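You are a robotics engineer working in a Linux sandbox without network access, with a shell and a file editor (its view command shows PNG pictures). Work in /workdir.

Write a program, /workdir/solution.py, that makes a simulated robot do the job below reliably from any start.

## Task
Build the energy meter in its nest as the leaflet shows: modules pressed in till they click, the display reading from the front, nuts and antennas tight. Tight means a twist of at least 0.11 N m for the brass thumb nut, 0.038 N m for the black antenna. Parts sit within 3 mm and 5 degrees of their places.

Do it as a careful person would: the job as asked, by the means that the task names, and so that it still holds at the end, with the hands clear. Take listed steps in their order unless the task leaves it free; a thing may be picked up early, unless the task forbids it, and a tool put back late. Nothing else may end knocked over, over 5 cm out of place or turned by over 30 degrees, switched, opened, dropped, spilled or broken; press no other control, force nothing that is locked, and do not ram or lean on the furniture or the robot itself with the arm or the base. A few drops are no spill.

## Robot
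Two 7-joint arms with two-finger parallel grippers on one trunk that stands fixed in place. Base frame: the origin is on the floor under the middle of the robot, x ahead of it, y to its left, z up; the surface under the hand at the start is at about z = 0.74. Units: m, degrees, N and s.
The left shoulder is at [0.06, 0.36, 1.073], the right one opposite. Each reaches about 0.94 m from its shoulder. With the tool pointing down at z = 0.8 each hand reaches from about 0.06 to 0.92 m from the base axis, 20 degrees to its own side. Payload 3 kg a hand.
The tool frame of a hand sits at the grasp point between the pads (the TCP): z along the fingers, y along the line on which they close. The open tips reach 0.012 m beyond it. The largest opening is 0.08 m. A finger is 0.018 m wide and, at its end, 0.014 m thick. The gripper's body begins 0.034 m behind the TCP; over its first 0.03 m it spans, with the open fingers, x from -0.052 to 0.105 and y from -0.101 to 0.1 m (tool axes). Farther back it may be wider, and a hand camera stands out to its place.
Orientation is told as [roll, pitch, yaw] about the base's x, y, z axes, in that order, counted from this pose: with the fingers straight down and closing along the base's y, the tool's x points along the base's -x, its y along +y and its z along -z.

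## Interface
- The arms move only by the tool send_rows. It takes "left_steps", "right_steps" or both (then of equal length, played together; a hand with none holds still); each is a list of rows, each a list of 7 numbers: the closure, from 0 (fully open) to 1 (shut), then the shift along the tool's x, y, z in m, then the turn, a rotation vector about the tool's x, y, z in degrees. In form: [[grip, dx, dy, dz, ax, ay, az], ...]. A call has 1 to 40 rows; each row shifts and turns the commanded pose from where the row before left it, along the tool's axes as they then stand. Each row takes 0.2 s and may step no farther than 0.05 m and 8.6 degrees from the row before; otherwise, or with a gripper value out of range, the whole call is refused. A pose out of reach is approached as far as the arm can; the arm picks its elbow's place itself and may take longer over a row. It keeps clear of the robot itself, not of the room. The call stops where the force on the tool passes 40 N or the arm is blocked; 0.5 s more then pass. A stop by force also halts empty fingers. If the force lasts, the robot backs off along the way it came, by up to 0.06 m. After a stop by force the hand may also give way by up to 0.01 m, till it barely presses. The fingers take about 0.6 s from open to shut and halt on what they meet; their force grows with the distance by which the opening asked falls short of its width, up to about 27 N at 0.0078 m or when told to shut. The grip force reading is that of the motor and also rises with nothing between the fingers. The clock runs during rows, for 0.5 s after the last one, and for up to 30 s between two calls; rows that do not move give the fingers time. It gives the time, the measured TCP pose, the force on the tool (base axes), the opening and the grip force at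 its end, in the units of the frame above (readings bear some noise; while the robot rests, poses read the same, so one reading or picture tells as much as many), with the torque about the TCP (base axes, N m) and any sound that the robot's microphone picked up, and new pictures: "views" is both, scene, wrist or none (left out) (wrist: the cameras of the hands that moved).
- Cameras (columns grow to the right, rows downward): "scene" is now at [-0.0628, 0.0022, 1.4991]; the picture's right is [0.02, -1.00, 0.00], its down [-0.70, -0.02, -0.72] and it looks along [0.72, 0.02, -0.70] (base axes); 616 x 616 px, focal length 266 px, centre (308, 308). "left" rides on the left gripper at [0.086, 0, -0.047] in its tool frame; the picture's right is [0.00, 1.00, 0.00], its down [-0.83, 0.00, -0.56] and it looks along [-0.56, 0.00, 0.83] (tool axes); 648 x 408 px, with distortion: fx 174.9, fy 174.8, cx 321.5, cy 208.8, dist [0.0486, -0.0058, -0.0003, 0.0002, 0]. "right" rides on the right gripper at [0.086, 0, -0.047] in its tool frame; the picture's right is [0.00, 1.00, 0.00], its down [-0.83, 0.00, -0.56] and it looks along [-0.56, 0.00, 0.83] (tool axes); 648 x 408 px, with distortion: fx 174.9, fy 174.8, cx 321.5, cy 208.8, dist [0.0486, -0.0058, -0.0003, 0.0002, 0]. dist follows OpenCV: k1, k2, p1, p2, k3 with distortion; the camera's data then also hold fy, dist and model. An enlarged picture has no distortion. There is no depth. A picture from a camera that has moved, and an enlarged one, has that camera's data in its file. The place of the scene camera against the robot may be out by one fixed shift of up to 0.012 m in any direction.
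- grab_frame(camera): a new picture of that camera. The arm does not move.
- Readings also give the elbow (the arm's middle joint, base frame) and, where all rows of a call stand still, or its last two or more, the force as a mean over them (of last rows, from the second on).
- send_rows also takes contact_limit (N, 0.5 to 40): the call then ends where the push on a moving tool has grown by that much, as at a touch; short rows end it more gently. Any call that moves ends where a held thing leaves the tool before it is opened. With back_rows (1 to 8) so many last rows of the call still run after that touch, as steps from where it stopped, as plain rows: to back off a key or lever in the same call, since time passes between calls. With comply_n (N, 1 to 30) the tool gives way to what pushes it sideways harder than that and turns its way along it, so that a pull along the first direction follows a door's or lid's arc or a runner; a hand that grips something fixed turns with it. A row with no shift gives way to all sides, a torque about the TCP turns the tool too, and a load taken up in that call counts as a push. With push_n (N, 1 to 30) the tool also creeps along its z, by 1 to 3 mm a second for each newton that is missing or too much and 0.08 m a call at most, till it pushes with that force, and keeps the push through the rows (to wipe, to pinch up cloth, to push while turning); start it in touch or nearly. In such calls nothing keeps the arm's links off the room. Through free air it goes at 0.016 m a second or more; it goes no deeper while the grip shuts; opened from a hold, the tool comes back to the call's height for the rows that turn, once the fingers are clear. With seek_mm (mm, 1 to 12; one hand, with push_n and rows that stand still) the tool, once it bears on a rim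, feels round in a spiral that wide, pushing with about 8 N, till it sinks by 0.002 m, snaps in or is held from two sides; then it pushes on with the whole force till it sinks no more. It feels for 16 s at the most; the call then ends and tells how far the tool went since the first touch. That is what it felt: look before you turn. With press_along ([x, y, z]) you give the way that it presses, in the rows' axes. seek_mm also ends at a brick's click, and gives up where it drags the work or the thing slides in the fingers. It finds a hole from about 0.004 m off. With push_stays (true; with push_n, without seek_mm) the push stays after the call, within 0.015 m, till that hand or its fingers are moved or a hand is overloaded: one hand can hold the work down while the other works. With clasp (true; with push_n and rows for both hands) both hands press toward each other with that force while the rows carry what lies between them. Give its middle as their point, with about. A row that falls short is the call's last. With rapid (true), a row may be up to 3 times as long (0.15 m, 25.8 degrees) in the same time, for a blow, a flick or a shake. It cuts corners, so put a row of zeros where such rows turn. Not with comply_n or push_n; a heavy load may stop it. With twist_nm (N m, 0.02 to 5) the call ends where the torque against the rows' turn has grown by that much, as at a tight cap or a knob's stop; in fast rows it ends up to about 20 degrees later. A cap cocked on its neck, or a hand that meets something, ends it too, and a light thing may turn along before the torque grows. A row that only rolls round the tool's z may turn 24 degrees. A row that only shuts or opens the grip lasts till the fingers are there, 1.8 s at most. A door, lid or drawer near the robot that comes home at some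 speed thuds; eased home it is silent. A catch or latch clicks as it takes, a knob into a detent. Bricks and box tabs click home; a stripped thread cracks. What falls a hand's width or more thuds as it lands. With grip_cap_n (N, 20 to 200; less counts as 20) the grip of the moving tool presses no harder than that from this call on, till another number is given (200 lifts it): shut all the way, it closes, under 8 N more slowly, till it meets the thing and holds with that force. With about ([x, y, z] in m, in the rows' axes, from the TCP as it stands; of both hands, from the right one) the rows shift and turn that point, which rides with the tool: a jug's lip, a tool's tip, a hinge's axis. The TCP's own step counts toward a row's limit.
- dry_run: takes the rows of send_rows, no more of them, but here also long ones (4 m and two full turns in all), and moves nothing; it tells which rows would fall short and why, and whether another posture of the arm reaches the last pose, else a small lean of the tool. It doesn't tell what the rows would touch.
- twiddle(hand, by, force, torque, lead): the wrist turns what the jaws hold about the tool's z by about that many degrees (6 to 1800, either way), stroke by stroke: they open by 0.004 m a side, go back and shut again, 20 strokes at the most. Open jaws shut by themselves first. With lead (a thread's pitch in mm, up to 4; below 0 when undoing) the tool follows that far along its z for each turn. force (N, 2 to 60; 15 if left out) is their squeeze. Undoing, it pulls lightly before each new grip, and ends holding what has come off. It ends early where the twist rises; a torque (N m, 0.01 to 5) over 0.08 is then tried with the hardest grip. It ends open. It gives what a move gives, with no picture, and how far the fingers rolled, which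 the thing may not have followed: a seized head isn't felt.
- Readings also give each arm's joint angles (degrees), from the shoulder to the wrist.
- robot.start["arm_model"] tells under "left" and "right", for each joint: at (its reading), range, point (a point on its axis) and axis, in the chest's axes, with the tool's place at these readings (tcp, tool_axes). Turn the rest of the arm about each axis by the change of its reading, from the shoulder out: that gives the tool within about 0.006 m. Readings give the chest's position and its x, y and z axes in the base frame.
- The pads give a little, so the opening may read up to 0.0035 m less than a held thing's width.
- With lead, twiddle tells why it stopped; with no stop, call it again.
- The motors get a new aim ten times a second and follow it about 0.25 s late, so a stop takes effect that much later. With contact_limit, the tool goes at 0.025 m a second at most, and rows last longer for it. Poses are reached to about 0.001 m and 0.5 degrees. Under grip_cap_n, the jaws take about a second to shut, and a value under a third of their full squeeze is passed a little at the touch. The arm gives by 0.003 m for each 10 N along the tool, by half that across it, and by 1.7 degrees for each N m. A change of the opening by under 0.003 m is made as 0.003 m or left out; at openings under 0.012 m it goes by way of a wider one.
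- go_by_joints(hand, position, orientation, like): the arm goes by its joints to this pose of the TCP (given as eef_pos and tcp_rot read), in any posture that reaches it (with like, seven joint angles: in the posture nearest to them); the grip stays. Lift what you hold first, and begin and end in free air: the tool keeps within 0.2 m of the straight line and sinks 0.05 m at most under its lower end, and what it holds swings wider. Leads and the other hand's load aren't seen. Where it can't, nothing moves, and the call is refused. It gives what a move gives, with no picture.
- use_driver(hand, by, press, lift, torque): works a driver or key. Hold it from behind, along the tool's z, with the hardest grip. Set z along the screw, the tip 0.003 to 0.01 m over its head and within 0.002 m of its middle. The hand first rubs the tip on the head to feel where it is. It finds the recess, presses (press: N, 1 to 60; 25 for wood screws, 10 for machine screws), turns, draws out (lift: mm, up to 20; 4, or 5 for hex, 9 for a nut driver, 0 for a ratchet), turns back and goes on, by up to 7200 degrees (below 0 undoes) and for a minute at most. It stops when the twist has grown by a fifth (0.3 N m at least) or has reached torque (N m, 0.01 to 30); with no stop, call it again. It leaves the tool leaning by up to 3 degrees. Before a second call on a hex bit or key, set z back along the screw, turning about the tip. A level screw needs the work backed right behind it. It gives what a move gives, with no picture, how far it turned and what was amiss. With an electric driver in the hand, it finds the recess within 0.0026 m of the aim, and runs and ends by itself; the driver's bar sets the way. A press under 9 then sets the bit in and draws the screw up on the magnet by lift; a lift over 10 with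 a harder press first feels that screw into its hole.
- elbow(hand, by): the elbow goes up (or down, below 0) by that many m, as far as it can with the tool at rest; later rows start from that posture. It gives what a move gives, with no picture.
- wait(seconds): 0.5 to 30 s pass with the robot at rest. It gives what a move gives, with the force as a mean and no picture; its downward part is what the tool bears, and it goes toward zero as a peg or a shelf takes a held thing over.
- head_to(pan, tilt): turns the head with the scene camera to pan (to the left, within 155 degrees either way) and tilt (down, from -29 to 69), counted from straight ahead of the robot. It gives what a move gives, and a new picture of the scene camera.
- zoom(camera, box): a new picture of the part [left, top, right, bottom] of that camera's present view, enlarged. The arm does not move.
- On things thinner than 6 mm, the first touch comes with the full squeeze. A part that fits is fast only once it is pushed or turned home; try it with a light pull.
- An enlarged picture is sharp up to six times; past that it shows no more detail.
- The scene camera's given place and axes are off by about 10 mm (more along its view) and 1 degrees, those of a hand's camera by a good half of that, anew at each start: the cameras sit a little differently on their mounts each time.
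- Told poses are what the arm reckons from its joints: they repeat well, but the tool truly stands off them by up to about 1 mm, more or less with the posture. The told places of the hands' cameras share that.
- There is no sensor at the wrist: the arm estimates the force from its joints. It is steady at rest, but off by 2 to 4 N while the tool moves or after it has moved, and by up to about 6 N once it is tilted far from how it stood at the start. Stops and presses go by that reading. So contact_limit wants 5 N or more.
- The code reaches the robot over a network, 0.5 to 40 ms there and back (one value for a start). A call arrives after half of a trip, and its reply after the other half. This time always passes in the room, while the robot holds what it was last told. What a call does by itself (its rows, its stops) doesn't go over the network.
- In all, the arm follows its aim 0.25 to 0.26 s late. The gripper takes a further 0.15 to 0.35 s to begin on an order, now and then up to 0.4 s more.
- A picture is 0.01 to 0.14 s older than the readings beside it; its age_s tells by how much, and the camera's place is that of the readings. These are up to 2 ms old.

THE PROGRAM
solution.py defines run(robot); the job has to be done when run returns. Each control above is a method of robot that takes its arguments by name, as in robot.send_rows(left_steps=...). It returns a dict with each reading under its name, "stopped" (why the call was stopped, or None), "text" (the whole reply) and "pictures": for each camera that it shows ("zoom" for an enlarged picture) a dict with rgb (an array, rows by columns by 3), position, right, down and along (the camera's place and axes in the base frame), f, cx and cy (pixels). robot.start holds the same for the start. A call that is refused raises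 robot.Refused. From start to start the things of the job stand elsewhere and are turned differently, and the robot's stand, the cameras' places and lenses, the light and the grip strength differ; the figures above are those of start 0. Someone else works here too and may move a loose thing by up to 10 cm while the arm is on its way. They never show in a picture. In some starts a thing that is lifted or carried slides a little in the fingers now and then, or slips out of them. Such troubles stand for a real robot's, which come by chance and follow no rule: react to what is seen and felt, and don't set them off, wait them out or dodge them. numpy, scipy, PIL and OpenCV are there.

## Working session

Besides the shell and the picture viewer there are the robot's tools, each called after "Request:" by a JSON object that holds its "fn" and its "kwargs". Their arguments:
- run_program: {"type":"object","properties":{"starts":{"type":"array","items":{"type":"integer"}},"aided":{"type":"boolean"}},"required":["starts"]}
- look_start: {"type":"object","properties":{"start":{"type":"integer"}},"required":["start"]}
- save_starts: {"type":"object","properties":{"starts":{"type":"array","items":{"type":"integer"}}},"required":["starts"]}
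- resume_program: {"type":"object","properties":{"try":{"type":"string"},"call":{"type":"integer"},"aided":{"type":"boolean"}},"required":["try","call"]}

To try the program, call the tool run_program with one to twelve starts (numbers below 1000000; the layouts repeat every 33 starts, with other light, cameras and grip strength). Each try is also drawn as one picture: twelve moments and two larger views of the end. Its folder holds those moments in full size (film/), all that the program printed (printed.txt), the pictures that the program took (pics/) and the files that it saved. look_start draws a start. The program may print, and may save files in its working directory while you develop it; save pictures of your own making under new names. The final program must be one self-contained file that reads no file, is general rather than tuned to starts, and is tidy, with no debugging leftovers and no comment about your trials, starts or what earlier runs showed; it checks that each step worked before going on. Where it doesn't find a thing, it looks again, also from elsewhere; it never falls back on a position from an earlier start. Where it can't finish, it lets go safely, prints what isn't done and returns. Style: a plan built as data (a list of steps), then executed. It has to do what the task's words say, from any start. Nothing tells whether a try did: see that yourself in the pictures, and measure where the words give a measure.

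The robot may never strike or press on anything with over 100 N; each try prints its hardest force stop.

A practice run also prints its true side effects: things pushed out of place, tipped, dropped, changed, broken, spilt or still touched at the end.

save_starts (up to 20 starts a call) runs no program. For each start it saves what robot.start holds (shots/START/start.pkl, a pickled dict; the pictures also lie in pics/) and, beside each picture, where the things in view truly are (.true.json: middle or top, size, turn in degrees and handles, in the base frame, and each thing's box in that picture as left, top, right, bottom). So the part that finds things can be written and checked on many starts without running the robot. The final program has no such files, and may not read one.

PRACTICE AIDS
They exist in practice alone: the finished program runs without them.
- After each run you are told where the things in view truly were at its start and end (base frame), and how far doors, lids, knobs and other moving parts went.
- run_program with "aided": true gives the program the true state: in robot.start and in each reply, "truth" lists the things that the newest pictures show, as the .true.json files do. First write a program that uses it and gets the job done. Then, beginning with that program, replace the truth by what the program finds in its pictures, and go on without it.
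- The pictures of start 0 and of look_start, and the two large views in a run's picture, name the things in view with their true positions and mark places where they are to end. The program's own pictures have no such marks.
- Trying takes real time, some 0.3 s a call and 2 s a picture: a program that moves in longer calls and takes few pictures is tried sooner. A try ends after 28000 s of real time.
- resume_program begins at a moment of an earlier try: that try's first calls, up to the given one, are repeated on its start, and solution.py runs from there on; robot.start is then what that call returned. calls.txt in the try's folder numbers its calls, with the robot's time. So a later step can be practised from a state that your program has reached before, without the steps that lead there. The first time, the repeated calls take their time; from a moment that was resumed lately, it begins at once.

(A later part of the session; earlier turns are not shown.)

```bash
cd /workdir/dev; cat src/60_*.py
```

```text
# ---------------------------------------------------------------- planning grasps and moves

ROOM = 3.2  # between an open finger and the part that it is about to take
UTMOST = 1.25  # the strain beyond which a pose is not even tried


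@dataclass
class Grasps:
    """Ways to hold a kind of part: the tool's poses in its frame, their widths and costs, and which suit fitting it."""
    poses: np.ndarray
    widths: np.ndarray
    costs: np.ndarray
    straight: np.ndarray


def turning_anchors(half, tool):
    """Where a leaning tool may take a block of these half sizes and stay off the floor, before and after a quarter turn."""
    ups = np.sign(-tool[:3, 2]) * [1, 0, 1]
    finger, hand = (-(corners(tool @ solid) * ups).min(0) for solid in (FINGER, HAND))
    return [ups * np.maximum(np.maximum(finger + 0.9 + room, hand + 2 + 2 * room) - half, 0) for room in (0.5, 0.95, 2)]


@cache
def grasps_for(kind):
    rows = [(top @ shift(0, 0, -bite) @ turn("y", lean) @ DOWN @ half_turn @ shift(0, 0, -TIP), width, 0.1 * rank + abs(lean) / 40, not lean)
            for rank, (top, width, bite) in enumerate(kind.grips) for half_turn in HALF_TURNS
            for lean in ((0, 12, -12, 24, -24) if kind.flat and bite > 6 else (0,))]
    for frame in [] if kind.flat else [np.eye(4), turn("x", 90)] + [turn("z", 90)] * (not kind.round):
        half = np.abs(apply(inv(frame), kind.hull)).max(0)
        line_contact = kind.round and frame[2, 2] > 0.5
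        face = spots(np.arange(-1, 1.1) if line_contact else np.arange(0.5 - half[0], half[0]), 0, np.arange(0.5 - half[2], half[2]))
        anchors = spots((-6, -3, 0, 3, 6), 0, np.arange(-3, 4) * max(3.0, half[2] / 3.5))
        for side, lean in itertools.product((0, 90, 180, 270) if half[1] < 25 else (), (0, 12, -12, 24, -24, 35, -35, 37, -37)):
            tool = turn("y", side + lean) @ DOWN @ shift(0, 0, -7)
            for anchor in [*anchors] * (abs(lean) < 36) + turning_anchors(half, tool) * (abs(lean) > 30):
                pose = shift(*anchor) @ tool
                x, _, z = apply(inv(pose), face).T
                hold = np.sum((np.abs(x) < PAD_HALF - 0.5) & (z > PAD_TOP) & (z < TIP - 1)) / (33 if line_contact else 140)
                if hold > 0.36 and z.min() > -28 and anchor @ pose[:3, 2] < 1:
                    cost = 0.1 + 0.8 * max(1 - hold, 0) + 0.02 * abs(x.mean()) + 0.3 * (kind.round and not line_contact)
                    rows += [(half_turn @ frame @ pose if frame[2, 2] > 0.5 else frame @ half_turn @ pose, 2 * half[1], cost, False)
                             for half_turn in HALF_TURNS]
    return Grasps(*map(np.array, zip(*rows)))


def hand_costs(arms, tools, gaps, obstacles):
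    """What it costs each arm to have its tool at each pose with the fingers that far open; infinite where it can't."""
    costs = np.full((len(arms), len(tools)), np.inf)
    usable = np.flatnonzero((tools[:, 2, 2] < -np.cos(np.radians(57))) & (np.abs(tools[:, 2, 1]) < 0.56))
    strain = np.array([arm.strain(tools[usable]) for arm in arms])
    usable, strain = usable[strain.min(0) < UTMOST], strain[:, strain.min(0) < UTMOST]
    room = np.zeros(len(usable))
    for gap in np.unique(gaps[usable]):
        some = gaps[usable] == gap
        room[some] = clearance(tools[usable[some], None] @ fingers(gap), obstacles) - 0.9
    clear = room > -0.8
    room[clear] = np.minimum(room[clear], (clearance(tools[usable[clear], None] @ HAND, obstacles) - 2) / 2)
    cost = 0.5 * strain ** 2 + 0.5 * np.exp(-np.abs(room) / 1.5) + 0.5 * (1 + tools[usable, 2, 2]) + tools[usable, 2, 1] ** 2
    cost += (2 + 8 * (strain - 1)) * (strain > 1) + (2 - 3 * room) * (room < 0)
    costs[:, usable] = np.where((strain < UTMOST) & (room > -0.8), cost, np.inf)
    return costs


@dataclass
class Move:
    """A part is taken by an arm whose tool stands at grasp in the part's frame, and brought to the goal.

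    In a rough move it is not known how exactly the part sits in the fingers.
    """
    arm: Arm
    grasp: np.ndarray
    width: float
    goal: np.ndarray
    last: bool
    cost: float
    rough: bool = False


def plan_move(arms, kind, pose, target, fitting, stages, obstacles):
    """The first move of the cheapest way to bring a part to its target; on the way it may be set down at stages.

    For fitting, the last move must hold the part straight from above.
    """
    grasps = grasps_for(kind)

    def costs(poses, only=slice(None)):
        tools = np.array(poses)[:, None] @ grasps.poses[only]
        gaps = np.broadcast_to(grasps.widths[only] + 2 * ROOM, tools.shape[:2]).ravel()
        out = np.full((len(poses), len(arms), len(grasps.poses)), np.inf)
        out[..., only] = hand_costs(arms, tools.reshape(-1, 4, 4), gaps, obstacles).reshape(len(arms), len(poses), -1).swapaxes(0, 1)
        return out

    def cheapest(start_costs, goals, goal_costs, last):
        total = start_costs.min(0) + grasps.costs + goal_costs.min(0) + 1
        a, g = np.unravel_index(total.argmin(), total.shape)
        variant = inv(pose) @ starts[start_costs[:, a, g].argmin()]
        goal = goals[goal_costs[:, a, g].argmin()] @ inv(variant)
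        return Move(arms[a], variant @ grasps.poses[g], grasps.widths[g], goal, last, total[a, g])

    starts, targets = [squared(kind, pose) @ alike for alike in kind.alike], [target @ alike for alike in kind.alike]
    start_costs, target_costs = costs(starts), costs(targets, grasps.straight if fitting else slice(None))
    start_costs += 0.15 * np.array([arm.parked for arm in arms])[:, None]
    moves = [cheapest(start_costs, targets, target_costs, True)]
    for floor in stages if start_costs.min() < np.inf else ():
        if min(move.cost for move in moves) < (2.8 if len(moves) == 1 else 3 + len(moves) / 2):
            break
        faces = LEVEL if kind.flat else [face for face in FACES if not kind.round or abs(face[2, 1]) < 0.5]
        stops = [[resting(kind, turn("z", yaw) @ turn("y", tilt) @ face, floor) for face in faces for yaw in range(0, 360, 30)]
                 for tilt in kind.tilts]
        stop_costs, onward = np.array([costs(poses) + abs(tilt) / 25 for poses, tilt in zip(stops, kind.tilts)]), target_costs.min(0)
        for _ in range(3):
            rest = (stop_costs[0] + grasps.costs + onward).min(axis=(1, 2))[:, None, None] + 1
            onward = np.minimum(onward, (stop_costs + rest).min((0, 1)))
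        moves.append(cheapest(start_costs, np.concatenate(stops), np.concatenate(stop_costs + rest), False))
    return min(moves, key=lambda move: move.cost)


def plan_rough_move(arms, kind, pose, stages, obstacles):
    """A move for a part whose faces no hand gets at: it is taken anyhow, as if it were round, and brought to a stage."""
    hull = kind.hull @ pose[:3, :3].T
    radius, half = np.hypot(*hull.T[:2]).max(), hull[:, 2].max()
    grips = [(shift(z=half) @ turn("x", roll), 2 * radius, bite) for roll in (0, 8, -8, 16, -16) for bite in (8.5, 6.5)]
    proxy, frame = Kind(kind.name, np.array([box(radius, radius, half)]), None, None, LEVEL, SPINS, grips, flat=True), shift(*pose[:3, 3])
    for floor in [] if kind.flat else stages:
        move = plan_move(arms, proxy, frame, resting(proxy, np.eye(4), floor), False, [], obstacles)
        if move.cost < np.inf:
            return replace(move, grasp=inv(pose) @ frame @ move.grasp, goal=move.goal @ inv(frame) @ pose, last=False, rough=True)
    return None


def plan_stroke(arm, grasp, solid, floor, stroke, obstacles):
    """The tool's pose at which the foot of the antenna that it holds is behind a solid, ready for a stroke that draws it along."""
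    rod, foot = inv(grasp) @ ANTENNA.solid, apply(inv(grasp), (0, 0, -38))
    leans = [tool_pose(floor + 6 * UP, *angles) @ shift(*-foot) for angles in spots(range(-180, 180, 15), range(-50, 51, 10), range(-40, 41, 10))]
    tools = np.concatenate([shift(*-behind * unit(stroke)) @ leans for behind in range(14, 42, 3)])
    tools = tools[arm.strain(tools) < 1.05]
    gaps = clearance(tools[:, None] @ rod, solid)
    tools = tools[(gaps > 2) & (gaps < 6)]
    room = np.min([clearance(shift(*share * stroke) @ tools[:, None] @ np.concatenate([HAND, fingers(12), rod]), obstacles[2:])
                   for share in (0, 0.5, 1)], axis=0)
    if room.max(initial=0) < 4:
        raise Trouble("the antenna does not get behind the part")
    return tools[np.argmin(arm.strain(tools) ** 2 + 2 * tools[:, 2, 2] + 9 * np.exp(-room / 4))]


def routes(arm, goal, solid, obstacles, lowest):
    """Low ways up, across and down to the goal on which the hand with this solid keeps well clear; the easy ones come first."""
    start, hard = arm.aim, []
    inward = unit((arm.shoulder - (start + goal)[:3, 3] / 2) * [1, 1, 0])
    for pull in (0, 50, 110, 180, -70):
        for height in np.arange(max(min(start[2, 3], goal[2, 3]), lowest), 1150, 15):
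            way = [raised(pose, max(height - pose[2, 3], 0)) for pose in (start, goal)]
            if pull:
                poses = arm.between(*way, 20)
                way.insert(1, shift(*pull * inward) @ poses[(len(poses) - 1) // 2])
            poses = np.array([way[0], *(pose for a, b in itertools.pairwise(way) for pose in arm.between(a, b, 20))])
            if clearance(poses[:, None] @ solid, obstacles).min() > 14:
                strain = arm.strain(poses)
                way = [b for a, b in itertools.pairwise([start, *way, goal]) if max(apart(a, b)) > 0.1] or [goal]
                if strain.max() < max(0.85, strain[0] + 0.05, strain[-1] + 0.05):
                    yield way
                else:
                    hard.append((strain.max(), way))
                break
    yield from (way for _, way in sorted(hard, key=lambda entry: entry[0]))


def viewpoint(arms, point, distance, yaw, slant, obstacles, earlier):
    """An arm and a pose from which its camera sees the point: with about that yaw and slant, and unlike the earlier views."""
    options = spots(np.arange(-180, 180, 20), (0, -15, -30, 15), (5, 20, 35))
    tools = np.array([tool_pose((0, 0, 0), yaw + swing, pitch) for swing, pitch, _ in options])
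    rays = tools[:, :3, 2] * np.cos(np.radians(options[:, 2:])) - tools[:, :3, 0] * np.sin(np.radians(options[:, 2:]))
    tools[:, :3, 3] = point - distance * rays - tools[:, :3, :3] @ CAMERA_AT
    solid = np.concatenate([HAND, fingers(30), fingers(FULL_GAP)])
    blocked = [hidden(point[None], point - distance * ray, obstacles)[0] for ray in rays]
    cost = np.abs(options[:, 0]) / 60 + np.abs(options[:, 1]) / 60 + np.abs(np.degrees(np.arccos(-rays[:, 2])) - slant) / 20
    cost += sum(np.maximum(50 - angle(rays, point - view.eye), 0) / 10 for view in earlier)
    cost = np.where(clearance(tools[:, None] @ solid, obstacles) > 15, cost + 3 * np.array(blocked), np.inf)
    strain = np.array([arm.strain(tools) for arm in arms])
    cost = np.where(strain < 0.9, cost + strain + 2 * np.arange(len(arms))[:, None], np.inf)
    a, i = np.unravel_index(cost.argmin(), cost.shape)
    if cost[a, i] < np.inf:
        return arms[a], tools[i]
    if distance > 350:
        raise Trouble("no hand's camera gets a view of the place")
    return viewpoint(arms, point, 1.25 * distance, yaw, slant, obstacles, earlier)
```

```bash
cd /workdir/dev; cat src/70_*.py
```

```text
# ---------------------------------------------------------------- keeping track of the workplace

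SEEN = 0.24  # the least match at which a picture is taken to show a part
CLEAR = 0.52  # the least match at which one picture is enough to tell how a small part lies
STOCK = {POWER: 1, LOGIC: 1, COVER: 1, TRANSFORMER: 3, NUT: 4, ANTENNA: 2, SUPPLY: 1, DISPLAY: 1, RADIO: 1, SPACER: 4}


class Part:
    """A part's pose and its latest close pictures; belief holds, for each of its guises, the evidence that it lies so."""

    def __init__(self, kind, pose):
        self.kind, self.frame = kind, pose
        self.belief = np.zeros(len(kind.guises))
        self.views, self.setbacks = [], 0

    @property
    def pose(self):
        return self.frame @ self.kind.guises[self.belief.argmax()]

    @pose.setter
    def pose(self, pose):
        self.frame = pose @ inv(self.kind.guises[self.belief.argmax()])

    @property
    def solid(self):
        return self.pose @ self.kind.solid

    @property
    def sure(self):
        return len(self.belief) == 1 or np.diff(np.sort(self.belief))[-1] > 0.3

    @property
    def look(self):
        """The kind with all the edges that the part is known to show."""
        return MARKED.get(self.kind, self.kind) if self.sure else self.kind

    def found_at(self, pose):
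        """Take a new pose; what is known of the mark is kept if the part has not moved."""
        nearest = min((pose @ guise @ alike for guise in self.kind.guises for alike in self.kind.alike),
                      key=lambda variant: apart(variant, self.pose)[1])
        if self.kind.round:
            nearest = nearest @ turn("z", rotvec(inv(nearest) @ self.pose)[2])
        distance, turned = apart(nearest, self.pose)
        if distance < 8 and turned < 20:
            self.pose = nearest
        else:
            self.frame, self.belief = pose, 0 * self.belief
        if self.kind is TRANSFORMER:
            self.belief += [0.25 * (abs((self.frame @ guise)[:3, 2] @ pose[:3, 2]) > 0.7) for guise in self.kind.guises]

    def read_mark(self, *views):
        if self.kind.mark is not None:
            self.belief += [sum(mark_evidence(self.kind, view, self.frame @ guise) for view in views) for guise in self.kind.guises]


class Workplace:
    """Knows where the bench and the parts are, and moves the arms among them."""

    def __init__(self, robot):
        self.arms = [Arm(robot, "left"), Arm(robot, "right")]
        self.head = Camera(robot, "scene")
        self.loose, self.fitted, self.last_seen, self.attempt = [], [], {}, 0
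        self.held = self.move = None
        self.bench, self.leaflet = None, LEAFLET_ON_BENCH

    @property
    def nest(self):
        return self.bench @ NEST_ON_BENCH

    def obstacles(self, *but):
        parts = [part.solid for part in self.loose + self.fitted if part not in (*but, self.held)]
        return np.concatenate([self.bench @ FIXTURES, self.bench @ self.leaflet @ LEAFLET, self.nest @ NEST.solid, *parts])

    def ground(self, but=None):
        solids = [part.solid for part in self.fitted + [part for part in self.loose if part.kind.flat and part is not but]]
        return Ground(self.bench, self.nest @ NEST.solid[:1], *solids)

    def missing(self, kind):
        return STOCK[kind] - sum(part.kind is kind for part in self.loose + self.fitted)

    def lose(self, part, place):
        """Strike a part that is not where it should be off the list, and note where to look for it."""
        self.loose = [other for other in self.loose if other is not part]
        self.last_seen[part.kind] = self.ground().under(place)
        self.held = None

    def way(self, arm, goal):
        """A clear way to the goal for an arm's tool that stands up to a dry run; the other arm makes room first."""
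        for other in self.arms:
            if other is not arm and not other.parked and goal is not arm.park:
                self.travel(other, other.park)
        load = [inv(self.move.grasp) @ self.held.kind.solid] if self.held and arm is self.move.arm else []
        lowest = self.bench[2, 3] + 110 if apart(arm.aim, goal)[0] > 120 and not load else 0
        for attempt in range(2):
            if attempt:
                arm.unwind()
            for way in routes(arm, goal, np.concatenate([HAND, fingers(arm.gap), *load]), self.obstacles(), lowest):
                if arm.manages(way):
                    return way
        arm.shunned.append(goal)
        raise Trouble(f"the {arm.name} arm has no way to its goal")

    def travel(self, arm, goal):
        distance, turned = apart(arm.aim, goal)
        if distance > 4 or turned > 2:
            arm.go(*self.way(arm, goal), step=30 if self.held else 45)
            arm.straighten()
        elif distance > 0.05 or turned > 0.05:
            arm.go(goal)

    def park(self):
        for arm in self.arms:
            self.travel(arm, arm.park)

    def picture(self, arm, points, but=None):
        """A picture of the points from an arm's camera, with all that may hide them."""
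        view = arm.look(points)
        view.screen = np.concatenate([view.screen, self.obstacles(but)[2:]])
        return view

    def visit(self, arms, point, distance, yaw, slant, but=None, earlier=()):
        """Bring a camera to where it sees the point, and from another side than the earlier views; the arm that carries it."""
        arm, pose = viewpoint(arms, point, distance, yaw, slant, self.obstacles(but), earlier)
        self.travel(arm, pose)
        arm.settle()
        return arm

    def take_bearings(self):
        """Calibrate the cameras, and find the mat, the nest and the leaflet."""
        for arm in self.arms:
            arm.go(tool_pose((520, arm.side * 200, 1000), 0, 30))
            arm.calibrate()
            arm.go(arm.park)
        seen = self.find_mat()
        self.bench = shift(*seen[:2, 3], TABLE_HEIGHT) @ turn("z", heading(seen))
        self.bench = self.find_nest(self.arms[0], 60, 330, -90, 20, 0.02)[1] @ inv(NEST_ON_BENCH)
        left, right = (self.true_up(arm) for arm in self.arms)
        self.bench = shift(*(left + right)[:3, 3] / 2) @ turn("z", (heading(left) + heading(right)) / 2)
        told = camera_pose(self.head.lens)
        self.head.error = inv(told) @ self.bench @ inv(seen) @ told

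    def find_mat(self):
        """The pose of the bench as the head's camera sees it."""
        _, whole = self.head.zoom(np.zeros(2), self.head.size)
        hsv = cv2.cvtColor(whole.rgb * np.float32(0.6 / np.median(whole.rgb, axis=(0, 1))), cv2.COLOR_RGB2HSV)
        labels, _ = ndimage.label(colour((195, 235), (0.3, 0.75))(hsv))
        rows, columns = np.nonzero(labels == np.bincount(labels.ravel())[1:].argmax() + 1)
        centre, sides, yaw = cv2.minAreaRect(np.float32(whole.at_height(np.c_[columns, rows], TABLE_HEIGHT + 8)[:, :2]))
        bench = shift(*centre, TABLE_HEIGHT) @ turn("z", wrap(yaw + 90 * (sides[0] > sides[1]), 180)) @ shift(-MAT[0, 3], 0, 0)
        _, view = self.head.zoom(*self.head.frame(camera_pose(self.head.lens), corners(bench @ box(190, 400, 0))))
        slid = [shift(*depth * unit(bench[:3, 3] - view.eye)) @ bench for depth in range(-90, 91, 15)]
        fit = best(fit_pose([view], seen_edges(bench_edges), start, [30, 30, 15, 1, 1, 2], (12, 8, 5, 3, 2, 2))
                   for pose in slid for start in likeliest(view, bench_edges, pose, 40, 5, np.arange(-3, 4))[:3])
        if fit.share < 0.5:
            raise Trouble("the mat is not to be seen")
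        self.head.balance(view, apply(fit.pose, ON_MAT), MAT_COLOUR)
        return fit.pose

    def find_nest(self, arm, reach, distance, yaw, slant, tilt):
        """The poses of an arm's tool and of the nest, which lies within reach mm and tilt degrees of where it is taken to be."""
        self.visit([arm], self.nest[:3, 3], distance, yaw, slant)
        view = arm.look(corners(self.nest @ box(105 + reach, 45 + reach, (0, 60))))
        fit = best(fit_pose([view], seen_edges(nest_edges), start, [5, 5, 3, 0.02, 0.02, 2], (5, 3, 2, 1.2, 0.8, 0.8))
                   for start in likeliest(view, nest_edges, self.nest, reach, 2, (-2, 0, 2))[:6])
        if fit.share < 0.68:
            raise Trouble("the nest is not to be seen")
        arm.camera.balance(view, apply(fit.pose @ inv(NEST_ON_BENCH), ON_MAT), MAT_COLOUR)
        return view.tool, fit_pose([view], seen_edges(nest_edges), fit.pose, [3, 3, 3, tilt, tilt, 2], (1.2, 0.8, 0.6, 0.5)).pose

    def true_up(self, arm):
        """Turn a camera's mounting about the fingers till it shows the nest level and in one place from all sides; the bench's pose."""
        sights = [self.find_nest(arm, 12, 240, yaw * arm.side, slant, 2) for yaw, slant in ((-90, 5), (-90, 45), (0, 45))]

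        def nest(x):
            return shift(*x[3:6]) @ self.nest @ turn("z", x[6])

        def misfit(x):
            seen = [tool @ spin(x[:3]) @ inv(tool) @ pose for tool, pose in sights]
            return np.r_[x[:3] / 0.4, *(np.r_[(pose - nest(x))[:3, 3] / 0.4, rotvec(pose @ inv(nest(x))) / 0.2] for pose in seen)]

        x = least_squares(misfit, np.zeros(7), loss="soft_l1").x
        arm.camera.error = inv(arm.mount()) @ spin(x[:3]) @ arm.mount() @ arm.camera.error
        return nest(x) @ inv(NEST_ON_BENCH)

    def overview(self):
        """A sharp picture of the whole table from the head's camera."""
        self.park()
        told = camera_pose(self.head.lens)
        tiles = [self.bench @ shift(x, y, 0) @ box(185, 165, 0) for x, y, _ in spots((-210, 140), (-290, 0, 290), 0)]
        return mosaic([self.head.zoom(*self.head.frame(told, corners(tile)))[1] for tile in tiles])

    def find_leaflet(self, view):
        fit = best(fit_pose([view], seen_edges(leaflet_edges), start, [5, 5, 0.1, 0.02, 0.02, 1], (5, 3, 2, 2))
                   for start in likeliest(view, leaflet_edges, self.bench @ LEAFLET_ON_BENCH, 80, 4, np.arange(-7, 8))[:12])
        if fit.share < 0.45:
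            raise Trouble("the leaflet is not to be seen")
        return fit.pose

    def survey(self):
        """Find the leaflet and all loose parts."""
        view, ground = self.overview(), Ground(self.bench)
        self.leaflet = inv(self.bench) @ self.find_leaflet(view)
        self.loose, places = [], blobs(view, ground)
        for kind, count in STOCK.items():
            self.loose += [Part(kind, fit.pose) for fit in detect(kind, view, ground, places, self.obstacles()[2:])[:count]]

    def lookouts(self, place):
        """Pictures in which to search: round a place if one is given, then of all the table, from the head and from the hands."""
        def from_above(point, yaw, slant):
            arm = self.visit(self.handiest(point), point, 330, yaw, slant)
            return arm.look(corners(shift(*point) @ box(140, 140, 0)))

        if place is not None:
            yield from_above(place, 0, 15)
        yield self.overview()
        if place is not None:
            yield from_above(place, 150, 30)
        for point in apply(self.bench, spots((0, 220, -250), (-270, 0, 270), 0)):
            yield from_above(point, 0, 10)

    def search(self, kind):
        """Look for a missing part till one stands up to a close look."""
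        tried = [part.pose[:3, 3] for part in self.loose + self.fitted if part.kind is kind]
        known = np.reshape(tried, (-1, 3))
        for view in self.lookouts(self.last_seen.pop(kind, None)):
            ground = self.ground()
            fits = [fit for fit in detect(kind, view, ground, blobs(view, ground), self.obstacles()[2:]) if fit.share > SEEN
                    and all(np.linalg.norm(np.cross(unit(fit.pose[:3, 3] - view.eye), place - view.eye)) > 8 for place in tried)]
            for fit in fits[:3]:
                part = Part(kind, fit.pose)
                if self.recognize(part) and np.all(np.linalg.norm(known - part.pose[:3, 3], axis=1) > 10):
                    self.loose.append(part)
                    return
                tried.append(fit.pose[:3, 3])

    def handiest(self, place):
        """The arms, first the one that gets to a place with more ease."""
        return sorted(self.arms, key=lambda arm: arm.strain(tool_pose(place)[None])[0] - 0.001 * arm.side * place[1] + 0.4 * arm.parked)

    def regard(self, part, place, slant):
        """Take one more close picture of the place where a loose part is thought to be."""
        arm = self.visit(self.handiest(place), place, 130 + part.kind.radius, 70 * self.attempt, slant, part, part.views)
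        part.views.append(self.picture(arm, corners(shift(*place) @ box(*3 * [0.8 * part.kind.radius + 14])), part))

    def recognize(self, part):
        """Find a loose part's pose from close by, in doubt from two sides; whether it is there."""
        kind, ground, least = part.kind, self.ground(part), SEEN
        self.regard(part, part.pose[:3, 3], 45 if kind is ANTENNA else 28)
        fit = locate(kind, part.views[0], ground, part.pose[:3, 3], 14)
        if not kind.flat and (0.05 < fit.share < CLEAR or not ground.plain(fit.pose[:3, 3])):
            self.regard(part, fit.pose[:3, 3], 35)
            fit, least = triangulate(kind, part.views, fit.pose), 1.15 * SEEN
        if fit.share < least:
            return False
        part.found_at(fit.pose)
        part.read_mark(*part.views)
        part.pose = ground.settled(kind, part.pose)
        return True

    def inspect(self, part):
        """Find a loose part's pose, and the side with its mark."""
        if not part.views and not self.recognize(part):
            self.lose(part, part.pose[:3, 3])
            raise Trouble(f"the {part.kind.name} is not where it was seen")
        for i in np.argsort(-part.belief, kind="stable"):
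            top, place = (part.frame @ part.kind.guises[i])[:3, 2], part.pose[:3, 3]
            if not part.sure and abs(top[2]) < 0.7:
                yaw = np.degrees(np.arctan2(-top[1], -top[0]))
                self.look_again(self.visit(self.handiest(place), place, 130 + part.kind.radius, yaw, 52, part), part)

    def close_up(self, arm, part):
        return self.picture(arm, corners(part.pose @ box(*(np.abs(part.kind.hull).max(0) + 7))), part)

    def look_again(self, arm, part):
        """Improve what is known of a loose part by a picture from where the arm rests."""
        part.views = [*part.views[:2], view := self.close_up(arm, part)]
        fit = refine(part.look, view, part.pose)
        if doubt := SEEN / 3 < fit.share < CLEAR and not part.kind.flat:
            fit = triangulate(part.kind, part.views, part.pose)
        if fit.share < SEEN:
            self.lose(part, part.pose[:3, 3])
            raise Trouble(f"the {part.kind.name} has been moved")
        if doubt:
            part.found_at(fit.pose)
        else:
            part.pose = fit.pose
        part.read_mark(*part.views[0 if doubt else -1:])
        part.pose = self.ground(part).settled(part.kind, part.pose)
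```

```bash
cd /workdir/dev; cat src/80_*.py
```

```text
# ---------------------------------------------------------------- the job

@dataclass
class Step:
    """What is done with a part: its place in the nest's frame, how far above that it first meets the meter, and its thread."""
    action: str
    kind: Kind = None
    at: tuple = None
    entry: float = 0.0
    torque: float = 0.0
    lead: float = 0.0
    turns: float = 0.0

    def __str__(self):
        return f"{self.action.replace('_', ' ')} {self.kind.name if self.kind else ''}".strip()


PLAN = [
    Step("take_bearings"),
    Step("survey"),
    Step("set_aside", ANTENNA),
    Step("lay", POWER, (0, 0, 6.4), 52.2),
    Step("press", SUPPLY, (-54, 0, 14.4), 4.5),
    *(Step("press", TRANSFORMER, (x, 0, 15.9), 4.5) for x in (-22, 2, 26)),
    *(Step("lay", SPACER, (*stud, 18.4), 50.6) for stud in STUDS),
    Step("lay", LOGIC, (0, 0, 32), 26.6),
    Step("press", DISPLAY, (-48, 0, 38.5), 4.5),
    Step("press", RADIO, (22, 0, 38.2), 4.5),
    Step("lay", COVER, (-15, 0, 50), 25),
    *(Step("screw", NUT, (*stud, 56.5), 7, 0.11, 0.8, 6) for stud in STUDS),
    *(Step("screw", ANTENNA, (*post, 74), 5.5, 0.038, 0.7, 3) for post in POSTS),
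]
STAGES = spots((-205, -265, -325), np.arange(-240, 241, 60), 0)
ASIDE = spots(np.arange(-350, -159, 20), np.arange(-460, 461, 20), 0)
NEAR_ENOUGH = 156.0  # along the bench's x: a small part that lies here is just clear of the mat
HOVER = 40.0
TRIES = 14


class Job(Workplace):
    """Carries out the steps of the plan."""

    def strain_over(self, places):
        """How hard it is for the better arm to take something that stands at each of the places."""
        return np.min([arm.strain(np.array([tool_pose(place + 30 * UP) for place in places])) for arm in self.arms], axis=0)

    def stages(self, part):
        """Free places on the front of the table, first those that are near, easy to reach and have room round them."""
        places = apply(self.bench, STAGES)
        room = free_room(places, self.obstacles(part)[2:])
        cost = np.linalg.norm(places - part.pose[:3, 3], axis=1) - 4 * room + 1000 * np.maximum(self.strain_over(places) - 0.8, 0)
        free = (room > part.kind.radius + (5 if part.kind.flat else 25)) & (STAGES[:, 0] - part.kind.radius > TABLE_EDGE)
        return [places[i] for i in np.argsort(cost) if free[i]]

    def choose(self, kind):
        """The loose part of a kind that stands most in the way, unless it is harder to get at than another."""
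        if self.missing(kind):
            self.search(kind)
        parts = [part for part in self.loose if part.kind is kind]
        if not parts:
            raise Trouble(f"no {kind.name} is to be seen")
        return min(parts, key=lambda part: (part.setbacks, np.linalg.norm(part.pose[:3, 3] - self.nest[:3, 3])))

    def fetch(self, part, target, fitting):
        """Take a part so that it can be put at the target, if need be by setting it down and taking it anew."""
        for _ in range(9):
            self.inspect(part)
            move = self.next_move(part, target, fitting)
            if move and self.reach_for(part, move):
                self.take(part, move)
                if move.last:
                    return
                self.set_down(move.goal)
        raise Trouble(f"the {part.kind.name} does not come to lie right")

    def next_move(self, part, target, fitting):
        """The next move of a part toward the target; None where another part had to be put out of the way first."""
        def plan(*but):
            return plan_move(self.arms, part.kind, part.pose, target, fitting, stages, self.obstacles(part, *but))

        def distance(other):
            return min(np.linalg.norm((other.pose - pose)[:3, 3]) for pose in (part.pose, target)) - other.kind.radius

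        def good(move):
            return move and move.cost < np.inf and not (far and move.arm.strain(part.pose @ move.grasp[None])[0] > 1)

        stages = self.stages(part)[:6]
        far = apply(inv(self.bench), part.pose[:3, 3])[0] > NEAR_ENOUGH + 25 and not part.kind.flat and part.kind is not ANTENNA
        if good(move := plan()):
            return move
        part.setbacks += 1
        for other in sorted((other for other in self.loose if not other.setbacks), key=distance)[:3]:
            if distance(other) < 110 and good(plan(other)):
                return self.put_aside(other)
        if good(move := plan_rough_move(self.arms, part.kind, part.pose, stages, self.obstacles(part))):
            return move
        self.forgive()
        if far:
            self.rake(part)
        raise Trouble(f"no hand gets at the {part.kind.name} where it was")

    def rake(self, part):
        """Draw a part that lies out of reach nearer, with the foot of an antenna."""
        floor, rod = self.ground().under(part.pose[:3, 3]), self.choose(ANTENNA)
        length = min(apply(inv(self.bench), floor)[0] - NEAR_ENOUGH, 70) + 4
        strokes = np.array([-length * (self.bench @ turn("z", a))[:3, 0] for a in (0, 10, -10, 20, -20, 30, -30)])
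        stroke = strokes[free_room(floor + strokes, self.obstacles(part)[2:]).argmax()]
        self.fetch(rod, shift(*floor + (-220, 0, 110)), True)
        arm = self.move.arm
        arm.settle()
        self.check_hold()
        start = plan_stroke(arm, self.move.grasp, part.solid, floor, stroke, self.obstacles(part))
        self.travel(arm, raised(start, 30))
        arm.feel(start, 8)
        arm.feel(shift(*stroke) @ arm.aim, 8)
        arm.go(raised(arm.aim, 30), step=10)
        self.loose.remove(part)
        self.last_seen[part.kind] = floor + stroke
        self.set_down(rod.pose)

    def reach_for(self, part, move):
        """Bring the open fingers over a part; whether it lies the way that the move was planned for."""
        arm, planned = move.arm, part.pose
        arm.opening = min(move.width + 2 * ROOM, FULL_GAP)
        for pose in (move.goal, part.pose):
            self.way(arm, pose @ move.grasp)
        self.travel(arm, raised(part.pose @ move.grasp, HOVER))
        arm.settle()
        self.look_again(arm, part)
        return np.all(np.array(apart(planned, part.pose)) < (10 if part.kind.flat else 5, 8))

    def take(self, part, move):
        arm, tool, part.views = move.arm, part.pose @ move.grasp, []
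        arm.go(raised(tool, HOVER - 3))
        touched = arm.feel(tool, 9)
        if arm.pose[2, 3] - tool[2, 3] > (2 if touched else 4):
            arm.shunned.append(tool)
            raise Trouble(f"the fingers do not get down to the {part.kind.name}")
        if touched:
            arm.go(raised(arm.pose, 0.8))
        arm.settle()
        move.grasp = move.grasp @ shift(*apply(inv(tool), arm.pose[:3, 3]) * [1, 0, 1])
        arm.grip(0, rows=3)
        self.held, self.move = part, move
        if not self.holds():
            arm.shunned.append(tool)
            raise Trouble(f"the fingers missed the {part.kind.name}")
        arm.go(raised(arm.aim, 25), step=10)
        if not move.rough and not -4 < arm.gap - move.width < 1.5:
            move.rough = True
            raise Trouble(f"the {part.kind.name} sits askew in the fingers")

    def holds(self):
        return self.move.arm.gap > 3

    def check_grip(self):
        if not self.holds():
            raise Trouble(f"the {self.held.kind.name} has slipped from the fingers")

    def check_hold(self):
        """Find how the held part sits in the fingers; the picture that shows it."""
        arm, part = self.move.arm, self.held
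        self.check_grip()
        view = self.picture(arm, corners(arm.pose @ inv(self.move.grasp) @ box(*(np.abs(part.kind.hull).max(0) + 7))))
        fit = held_pose(part.look, view, view.tool @ inv(self.move.grasp))
        if fit.share < 0.25:
            self.move.rough = True
            raise Trouble(f"the {part.kind.name} sits askew in the fingers")
        self.move.grasp = inv(fit.pose) @ view.tool
        return view

    def release(self):
        arm, part = self.move.arm, self.held
        part.pose = arm.pose @ inv(self.move.grasp)
        self.held = None
        arm.grip(min(max(self.move.width, arm.gap) + 2 * ROOM, FULL_GAP), rows=3)
        arm.go(raised(arm.aim, 25), step=10)

    def set_down(self, goal):
        move = self.move
        self.travel(move.arm, raised(goal @ move.grasp, 20))
        move.arm.settle()
        if not move.rough:
            self.check_hold()
        move.arm.feel(raised(goal @ move.grasp, -3 if move.rough else -0.8), 6, step=2)
        self.check_grip()
        self.release()

    def put_back(self):
        """Lay the held part on a stage, the way up that it lay when it was taken, or else back where it lay."""
        part, move = self.held, self.move
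        goals = np.array([resting(part.kind, spin @ squared(part.kind, part.pose), floor) @ inv(squared(part.kind, part.pose)) @ part.pose
                          for floor in self.stages(part) for spin in SPINS[::2]] + [part.pose])
        costs = hand_costs([move.arm], goals @ move.grasp, np.full(len(goals), move.width + 2 * ROOM), self.obstacles())[0]
        costs[-1] = 99
        self.set_down(goals[np.argmin(costs + np.arange(len(goals)) / 120)])

    def set_aside(self, step):
        """Stand the antennas well away from everything else, for near the nest they block the hands."""
        while np.linalg.norm((part := self.choose(step.kind)).pose[:3, 3] - self.nest[:3, 3]) < 150:
            self.put_aside(part)

    def put_aside(self, part):
        """Bring a part to a free place that is within reach, and far from the stages and from parts of other kinds."""
        places, room = apply(self.bench, ASIDE), max(part.kind.radius + 6, 45)
        others = np.concatenate([[self.bench @ box((-330, 0), 150, 40)], *(other.solid for other in self.loose if other.kind is not part.kind)])
        cost = (900 * np.maximum(self.strain_over(places + 40 * UP) - 0.72, 0) - free_room(places, others) - 0.3 * np.abs(ASIDE[:, 1])
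                + 40 * np.maximum(room - np.minimum(free_room(places, self.obstacles(part)[2:]), ASIDE[:, 0] - TABLE_EDGE), 0))
        self.fetch(part, resting(part.kind, turn("z", heading(part.pose)), places[cost.argmin()]), False)
        self.set_down(self.move.goal)

    def approaches(self, step):
        """Fetch a part and, a few times over, hold it just above its place; each time, the tool's pose at which it is home."""
        base = Part(NEST, self.nest)
        if step.action == "press" or step.kind is ANTENNA:
            base = [part for part in self.fitted if part.kind in (POWER, LOGIC)][-1]
        self.fetch(self.choose(step.kind), self.nest @ shift(*step.at), True)
        for _ in range(3):
            home = self.align(step, base)
            yield home
            self.move.arm.go(raised(home, step.entry + 5), step=10)
        raise Trouble(f"the {step.kind.name} does not go into its place")

    def align(self, step, base):
        """Bring the held part over its place on the base, by pictures of both; the tool's pose at which it is home."""
        move, arm, pose, views = self.move, self.move.arm, base.pose, []
        place, whole = inv(base.pose) @ move.goal, box(97, 34, (0, 57 * (base.kind is NEST)))

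        def noted(view):
            view.screen = np.concatenate([view.screen, view.tool @ inv(move.grasp) @ step.kind.solid])
            return view

        if step.kind.flat:
            self.travel(arm, shift(*self.bench[:3, :3] @ (-110, 0, step.entry + 20)) @ move.goal @ move.grasp)
            arm.settle()
            self.check_hold()
            views.append(noted(self.picture(arm, corners(pose @ whole))))
        for _ in range(3):
            self.travel(arm, raised(pose @ place @ move.grasp, step.entry + 6))
            arm.settle()
            seen = [noted(self.check_hold())] + (views or [noted(self.picture(arm, corners(pose @ whole)))])
            pose = fit_pose(seen, seen_edges(base.kind.edges), base.pose, [1.5, 1.5, 1, 0.1, 0.1, 0.5], (2.5, 1.5, 1, 0.6, 0.4)).pose
            home = pose @ place @ move.grasp
            if angle(home[:3, 2], -UP) > 4 or step.kind.round and np.linalg.norm((home - pose @ place)[:2, 3]) > 2:
                raise Trouble(f"the {step.kind.name} has turned in the fingers")
            if apart(arm.pose, raised(home, step.entry + 6))[0] < 3:
                break
        arm.go(raised(home, step.entry + 4))
        arm.settle()
        return home

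    def over(self, home):
        """How far the working hand is above the pose at which its part is home."""
        return self.move.arm.pose[2, 3] - home[2, 3]

    def count_in(self, part):
        part.pose = self.move.goal
        self.loose.remove(part)
        self.fitted.append(part)

    def check_place(self, part):
        """See that a part lies in its place: from where the hand is, and failing that from other sides."""
        arm, part.pose = self.move.arm, self.move.goal
        arm.settle()
        for yaw in (None, 0, 120):
            if yaw is not None:
                arm = self.visit(self.handiest(part.pose[:3, 3]), part.pose[:3, 3], 130 + part.kind.radius, yaw, 28, part)
            fit = refine(part.look, self.close_up(arm, part), part.pose)
            if fit.share > SEEN / 2 and (max(apart(fit.pose, part.pose)) < 3.5 or not part.kind.flat):
                return
        raise Trouble(f"the {part.kind.name} is not seen in its place")

    def lay(self, step):
        """Lower a part over the studs till it rests on what is under it; a board that catches gives way to their push."""
        if step.kind is SPACER and self.missing(SPACER) and self.slid_home(step):
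            return
        aside = np.eye(4)
        for attempt, home in enumerate(self.approaches(step)):
            arm, part = self.move.arm, self.held
            self.travel(arm, raised(aside @ home, step.entry + 4))
            if self.thread(step, aside @ home, attempt > 0):
                for _ in range(4):
                    arm.feel(raised(arm.aim, home[2, 3] - 1 - arm.aim[2, 3]), 10)
                    arm.settle()
                    self.check_grip()
                    if self.over(home) < 2.5:
                        self.release()
                        self.check_place(part)
                        return self.count_in(part)
            if step.kind.flat:
                aside = aside @ shift(*0.9 * unit(arm.force * [1, 1, 0]))

    def slid_home(self, step):
        """Whether a missing part is on its stud, as it is if it has slipped from the fingers right over it."""
        part = Part(step.kind, self.nest @ shift(*step.at))
        self.regard(part, part.pose[:3, 3], 40)
        fit = refine(part.kind, part.views[0], part.pose)
        if home := fit.share > 1.6 * SEEN and apart(fit.pose, part.pose)[0] < 3:
            self.fitted.append(part)
        return home

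    def thread(self, step, home, seek):
        """Bring the held part down over the tips of the studs; whether it went on without catching on one."""
        arm, grasp = self.move.arm, self.move.grasp
        arm.feel(raised(home, step.entry - 5), 10, step=1.5)
        arm.settle()
        if step.kind.flat:
            self.check_hold()
        elif seek and self.over(home) > step.entry - 3:
            arm.push(10, seek_mm=3)
        return self.over(home) < step.entry - 3 and apart(grasp, self.move.grasp)[1] < 2

    def press(self, step):
        """Press a module into its socket till it clicks: in the fingers, and failing that with their tips."""
        for home in self.approaches(step):
            arm, part = self.move.arm, self.held
            arm.clicked = False
            arm.feel(home, 7, step=1)
            arm.push(28, seek_mm=3)
            self.check_grip()
            if arm.clicked or self.over(home) < 2:
                self.release()
                if not arm.clicked:
                    self.press_top(arm, part)
                return self.count_in(part)

    def press_top(self, arm, part):
        top = raised(part.pose, part.kind.hull[:, 2].max() + TIP)[:3, 3]
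        touching = tool_pose(top, tool_angles(arm.aim)[0])
        arm.opening = 2
        arm.go(raised(touching, 8), step=4)
        arm.feel(raised(touching, -3), 7, step=1.5)
        arm.push(32)
        arm.go(raised(arm.aim, 25), step=10)
        if not arm.clicked:
            raise Trouble(f"the {part.kind.name} does not click")

    def screw(self, step):
        """Set a nut or an antenna on its thread and turn it till it is tight."""
        for home in self.approaches(step):
            arm, part = self.move.arm, self.held
            arm.feel(home, 5, step=1)
            arm.push(8, seek_mm=2)
            self.check_grip()
            if self.over(home) < step.entry - 0.6:
                self.held, part.pose = None, arm.pose @ inv(self.move.grasp)
                rolled = self.tighten(step, part, home)
                if rolled > 0.6 * 360 * step.turns:
                    arm.rise(25)
                    return self.count_in(part)
                arm.twist(-rolled - 720, 1.4 * step.torque, -step.lead)
                arm.grip(0, rows=3)
                self.held = part

    def tighten(self, step, part, home):
        """Turn a part till it has stood up to its torque twice running; how far the fingers rolled."""
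        arm = self.move.arm
        start, rolled, stops = arm.pose[:3, 3], 0, 0
        for _ in range(10):
            seated = stops or rolled > 360 * (step.turns + 1)
            turned, tight = arm.twist(300 if seated else 900, (1.2 if seated else 1.4) * step.torque, step.lead)
            if arm.gap < self.move.width:
                self.lose(part, start)
                raise Trouble(f"the {part.kind.name} has fallen off its thread")
            rolled, stops = rolled + turned, stops + 1 if tight else 0
            if stops == 2:
                return rolled
            height = max(start[2] - step.lead * rolled / 360, home[2, 3])
            arm.play(arm.path([tool_pose((*start[:2], height), tool_angles(arm.aim)[0])], 10))
        raise Failure(f"the {step.kind.name} does not get tight")

    def recover(self):
        """Lift the hands clear, and lay down what is still held."""
        for part in self.loose:
            part.views = []
        for arm in self.arms:
            if not arm.parked:
                arm.settle()
                if self.held and arm is self.move.arm and not self.holds():
                    self.lose(self.held, arm.pose[:3, 3])
                arm.rise(np.clip(TABLE_HEIGHT + 120 - arm.aim[2, 3], 5, 60))
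        if self.held:
            self.put_back()

    def forgive(self):
        for arm in self.arms:
            arm.shunned.clear()

    def carry_out(self, step):
        """Do a step, and after trouble try it again; whether it got done."""
        self.forgive()
        for self.attempt in range(TRIES):
            try:
                if self.attempt:
                    self.recover()
                getattr(self, step.action)(*[step] * bool(step.kind))
                return True
            except Exception as trouble:
                print(f"{step}: {trouble}")
                if isinstance(trouble, Failure):
                    break
        return False

    def withdraw(self):
        """Leave the work with empty hands."""
        for attempt in range(0 if self.bench is None else 3):
            try:
                if attempt or self.held:
                    self.recover()
                return self.park()
            except Exception as trouble:
                print(f"withdraw: {trouble}")


def run(robot):
    job = Job(robot)
    undone = list(itertools.dropwhile(job.carry_out, PLAN))
    job.withdraw()
    print("Not done: " + ", ".join(map(str, undone)) if undone else "The meter is built.")
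```

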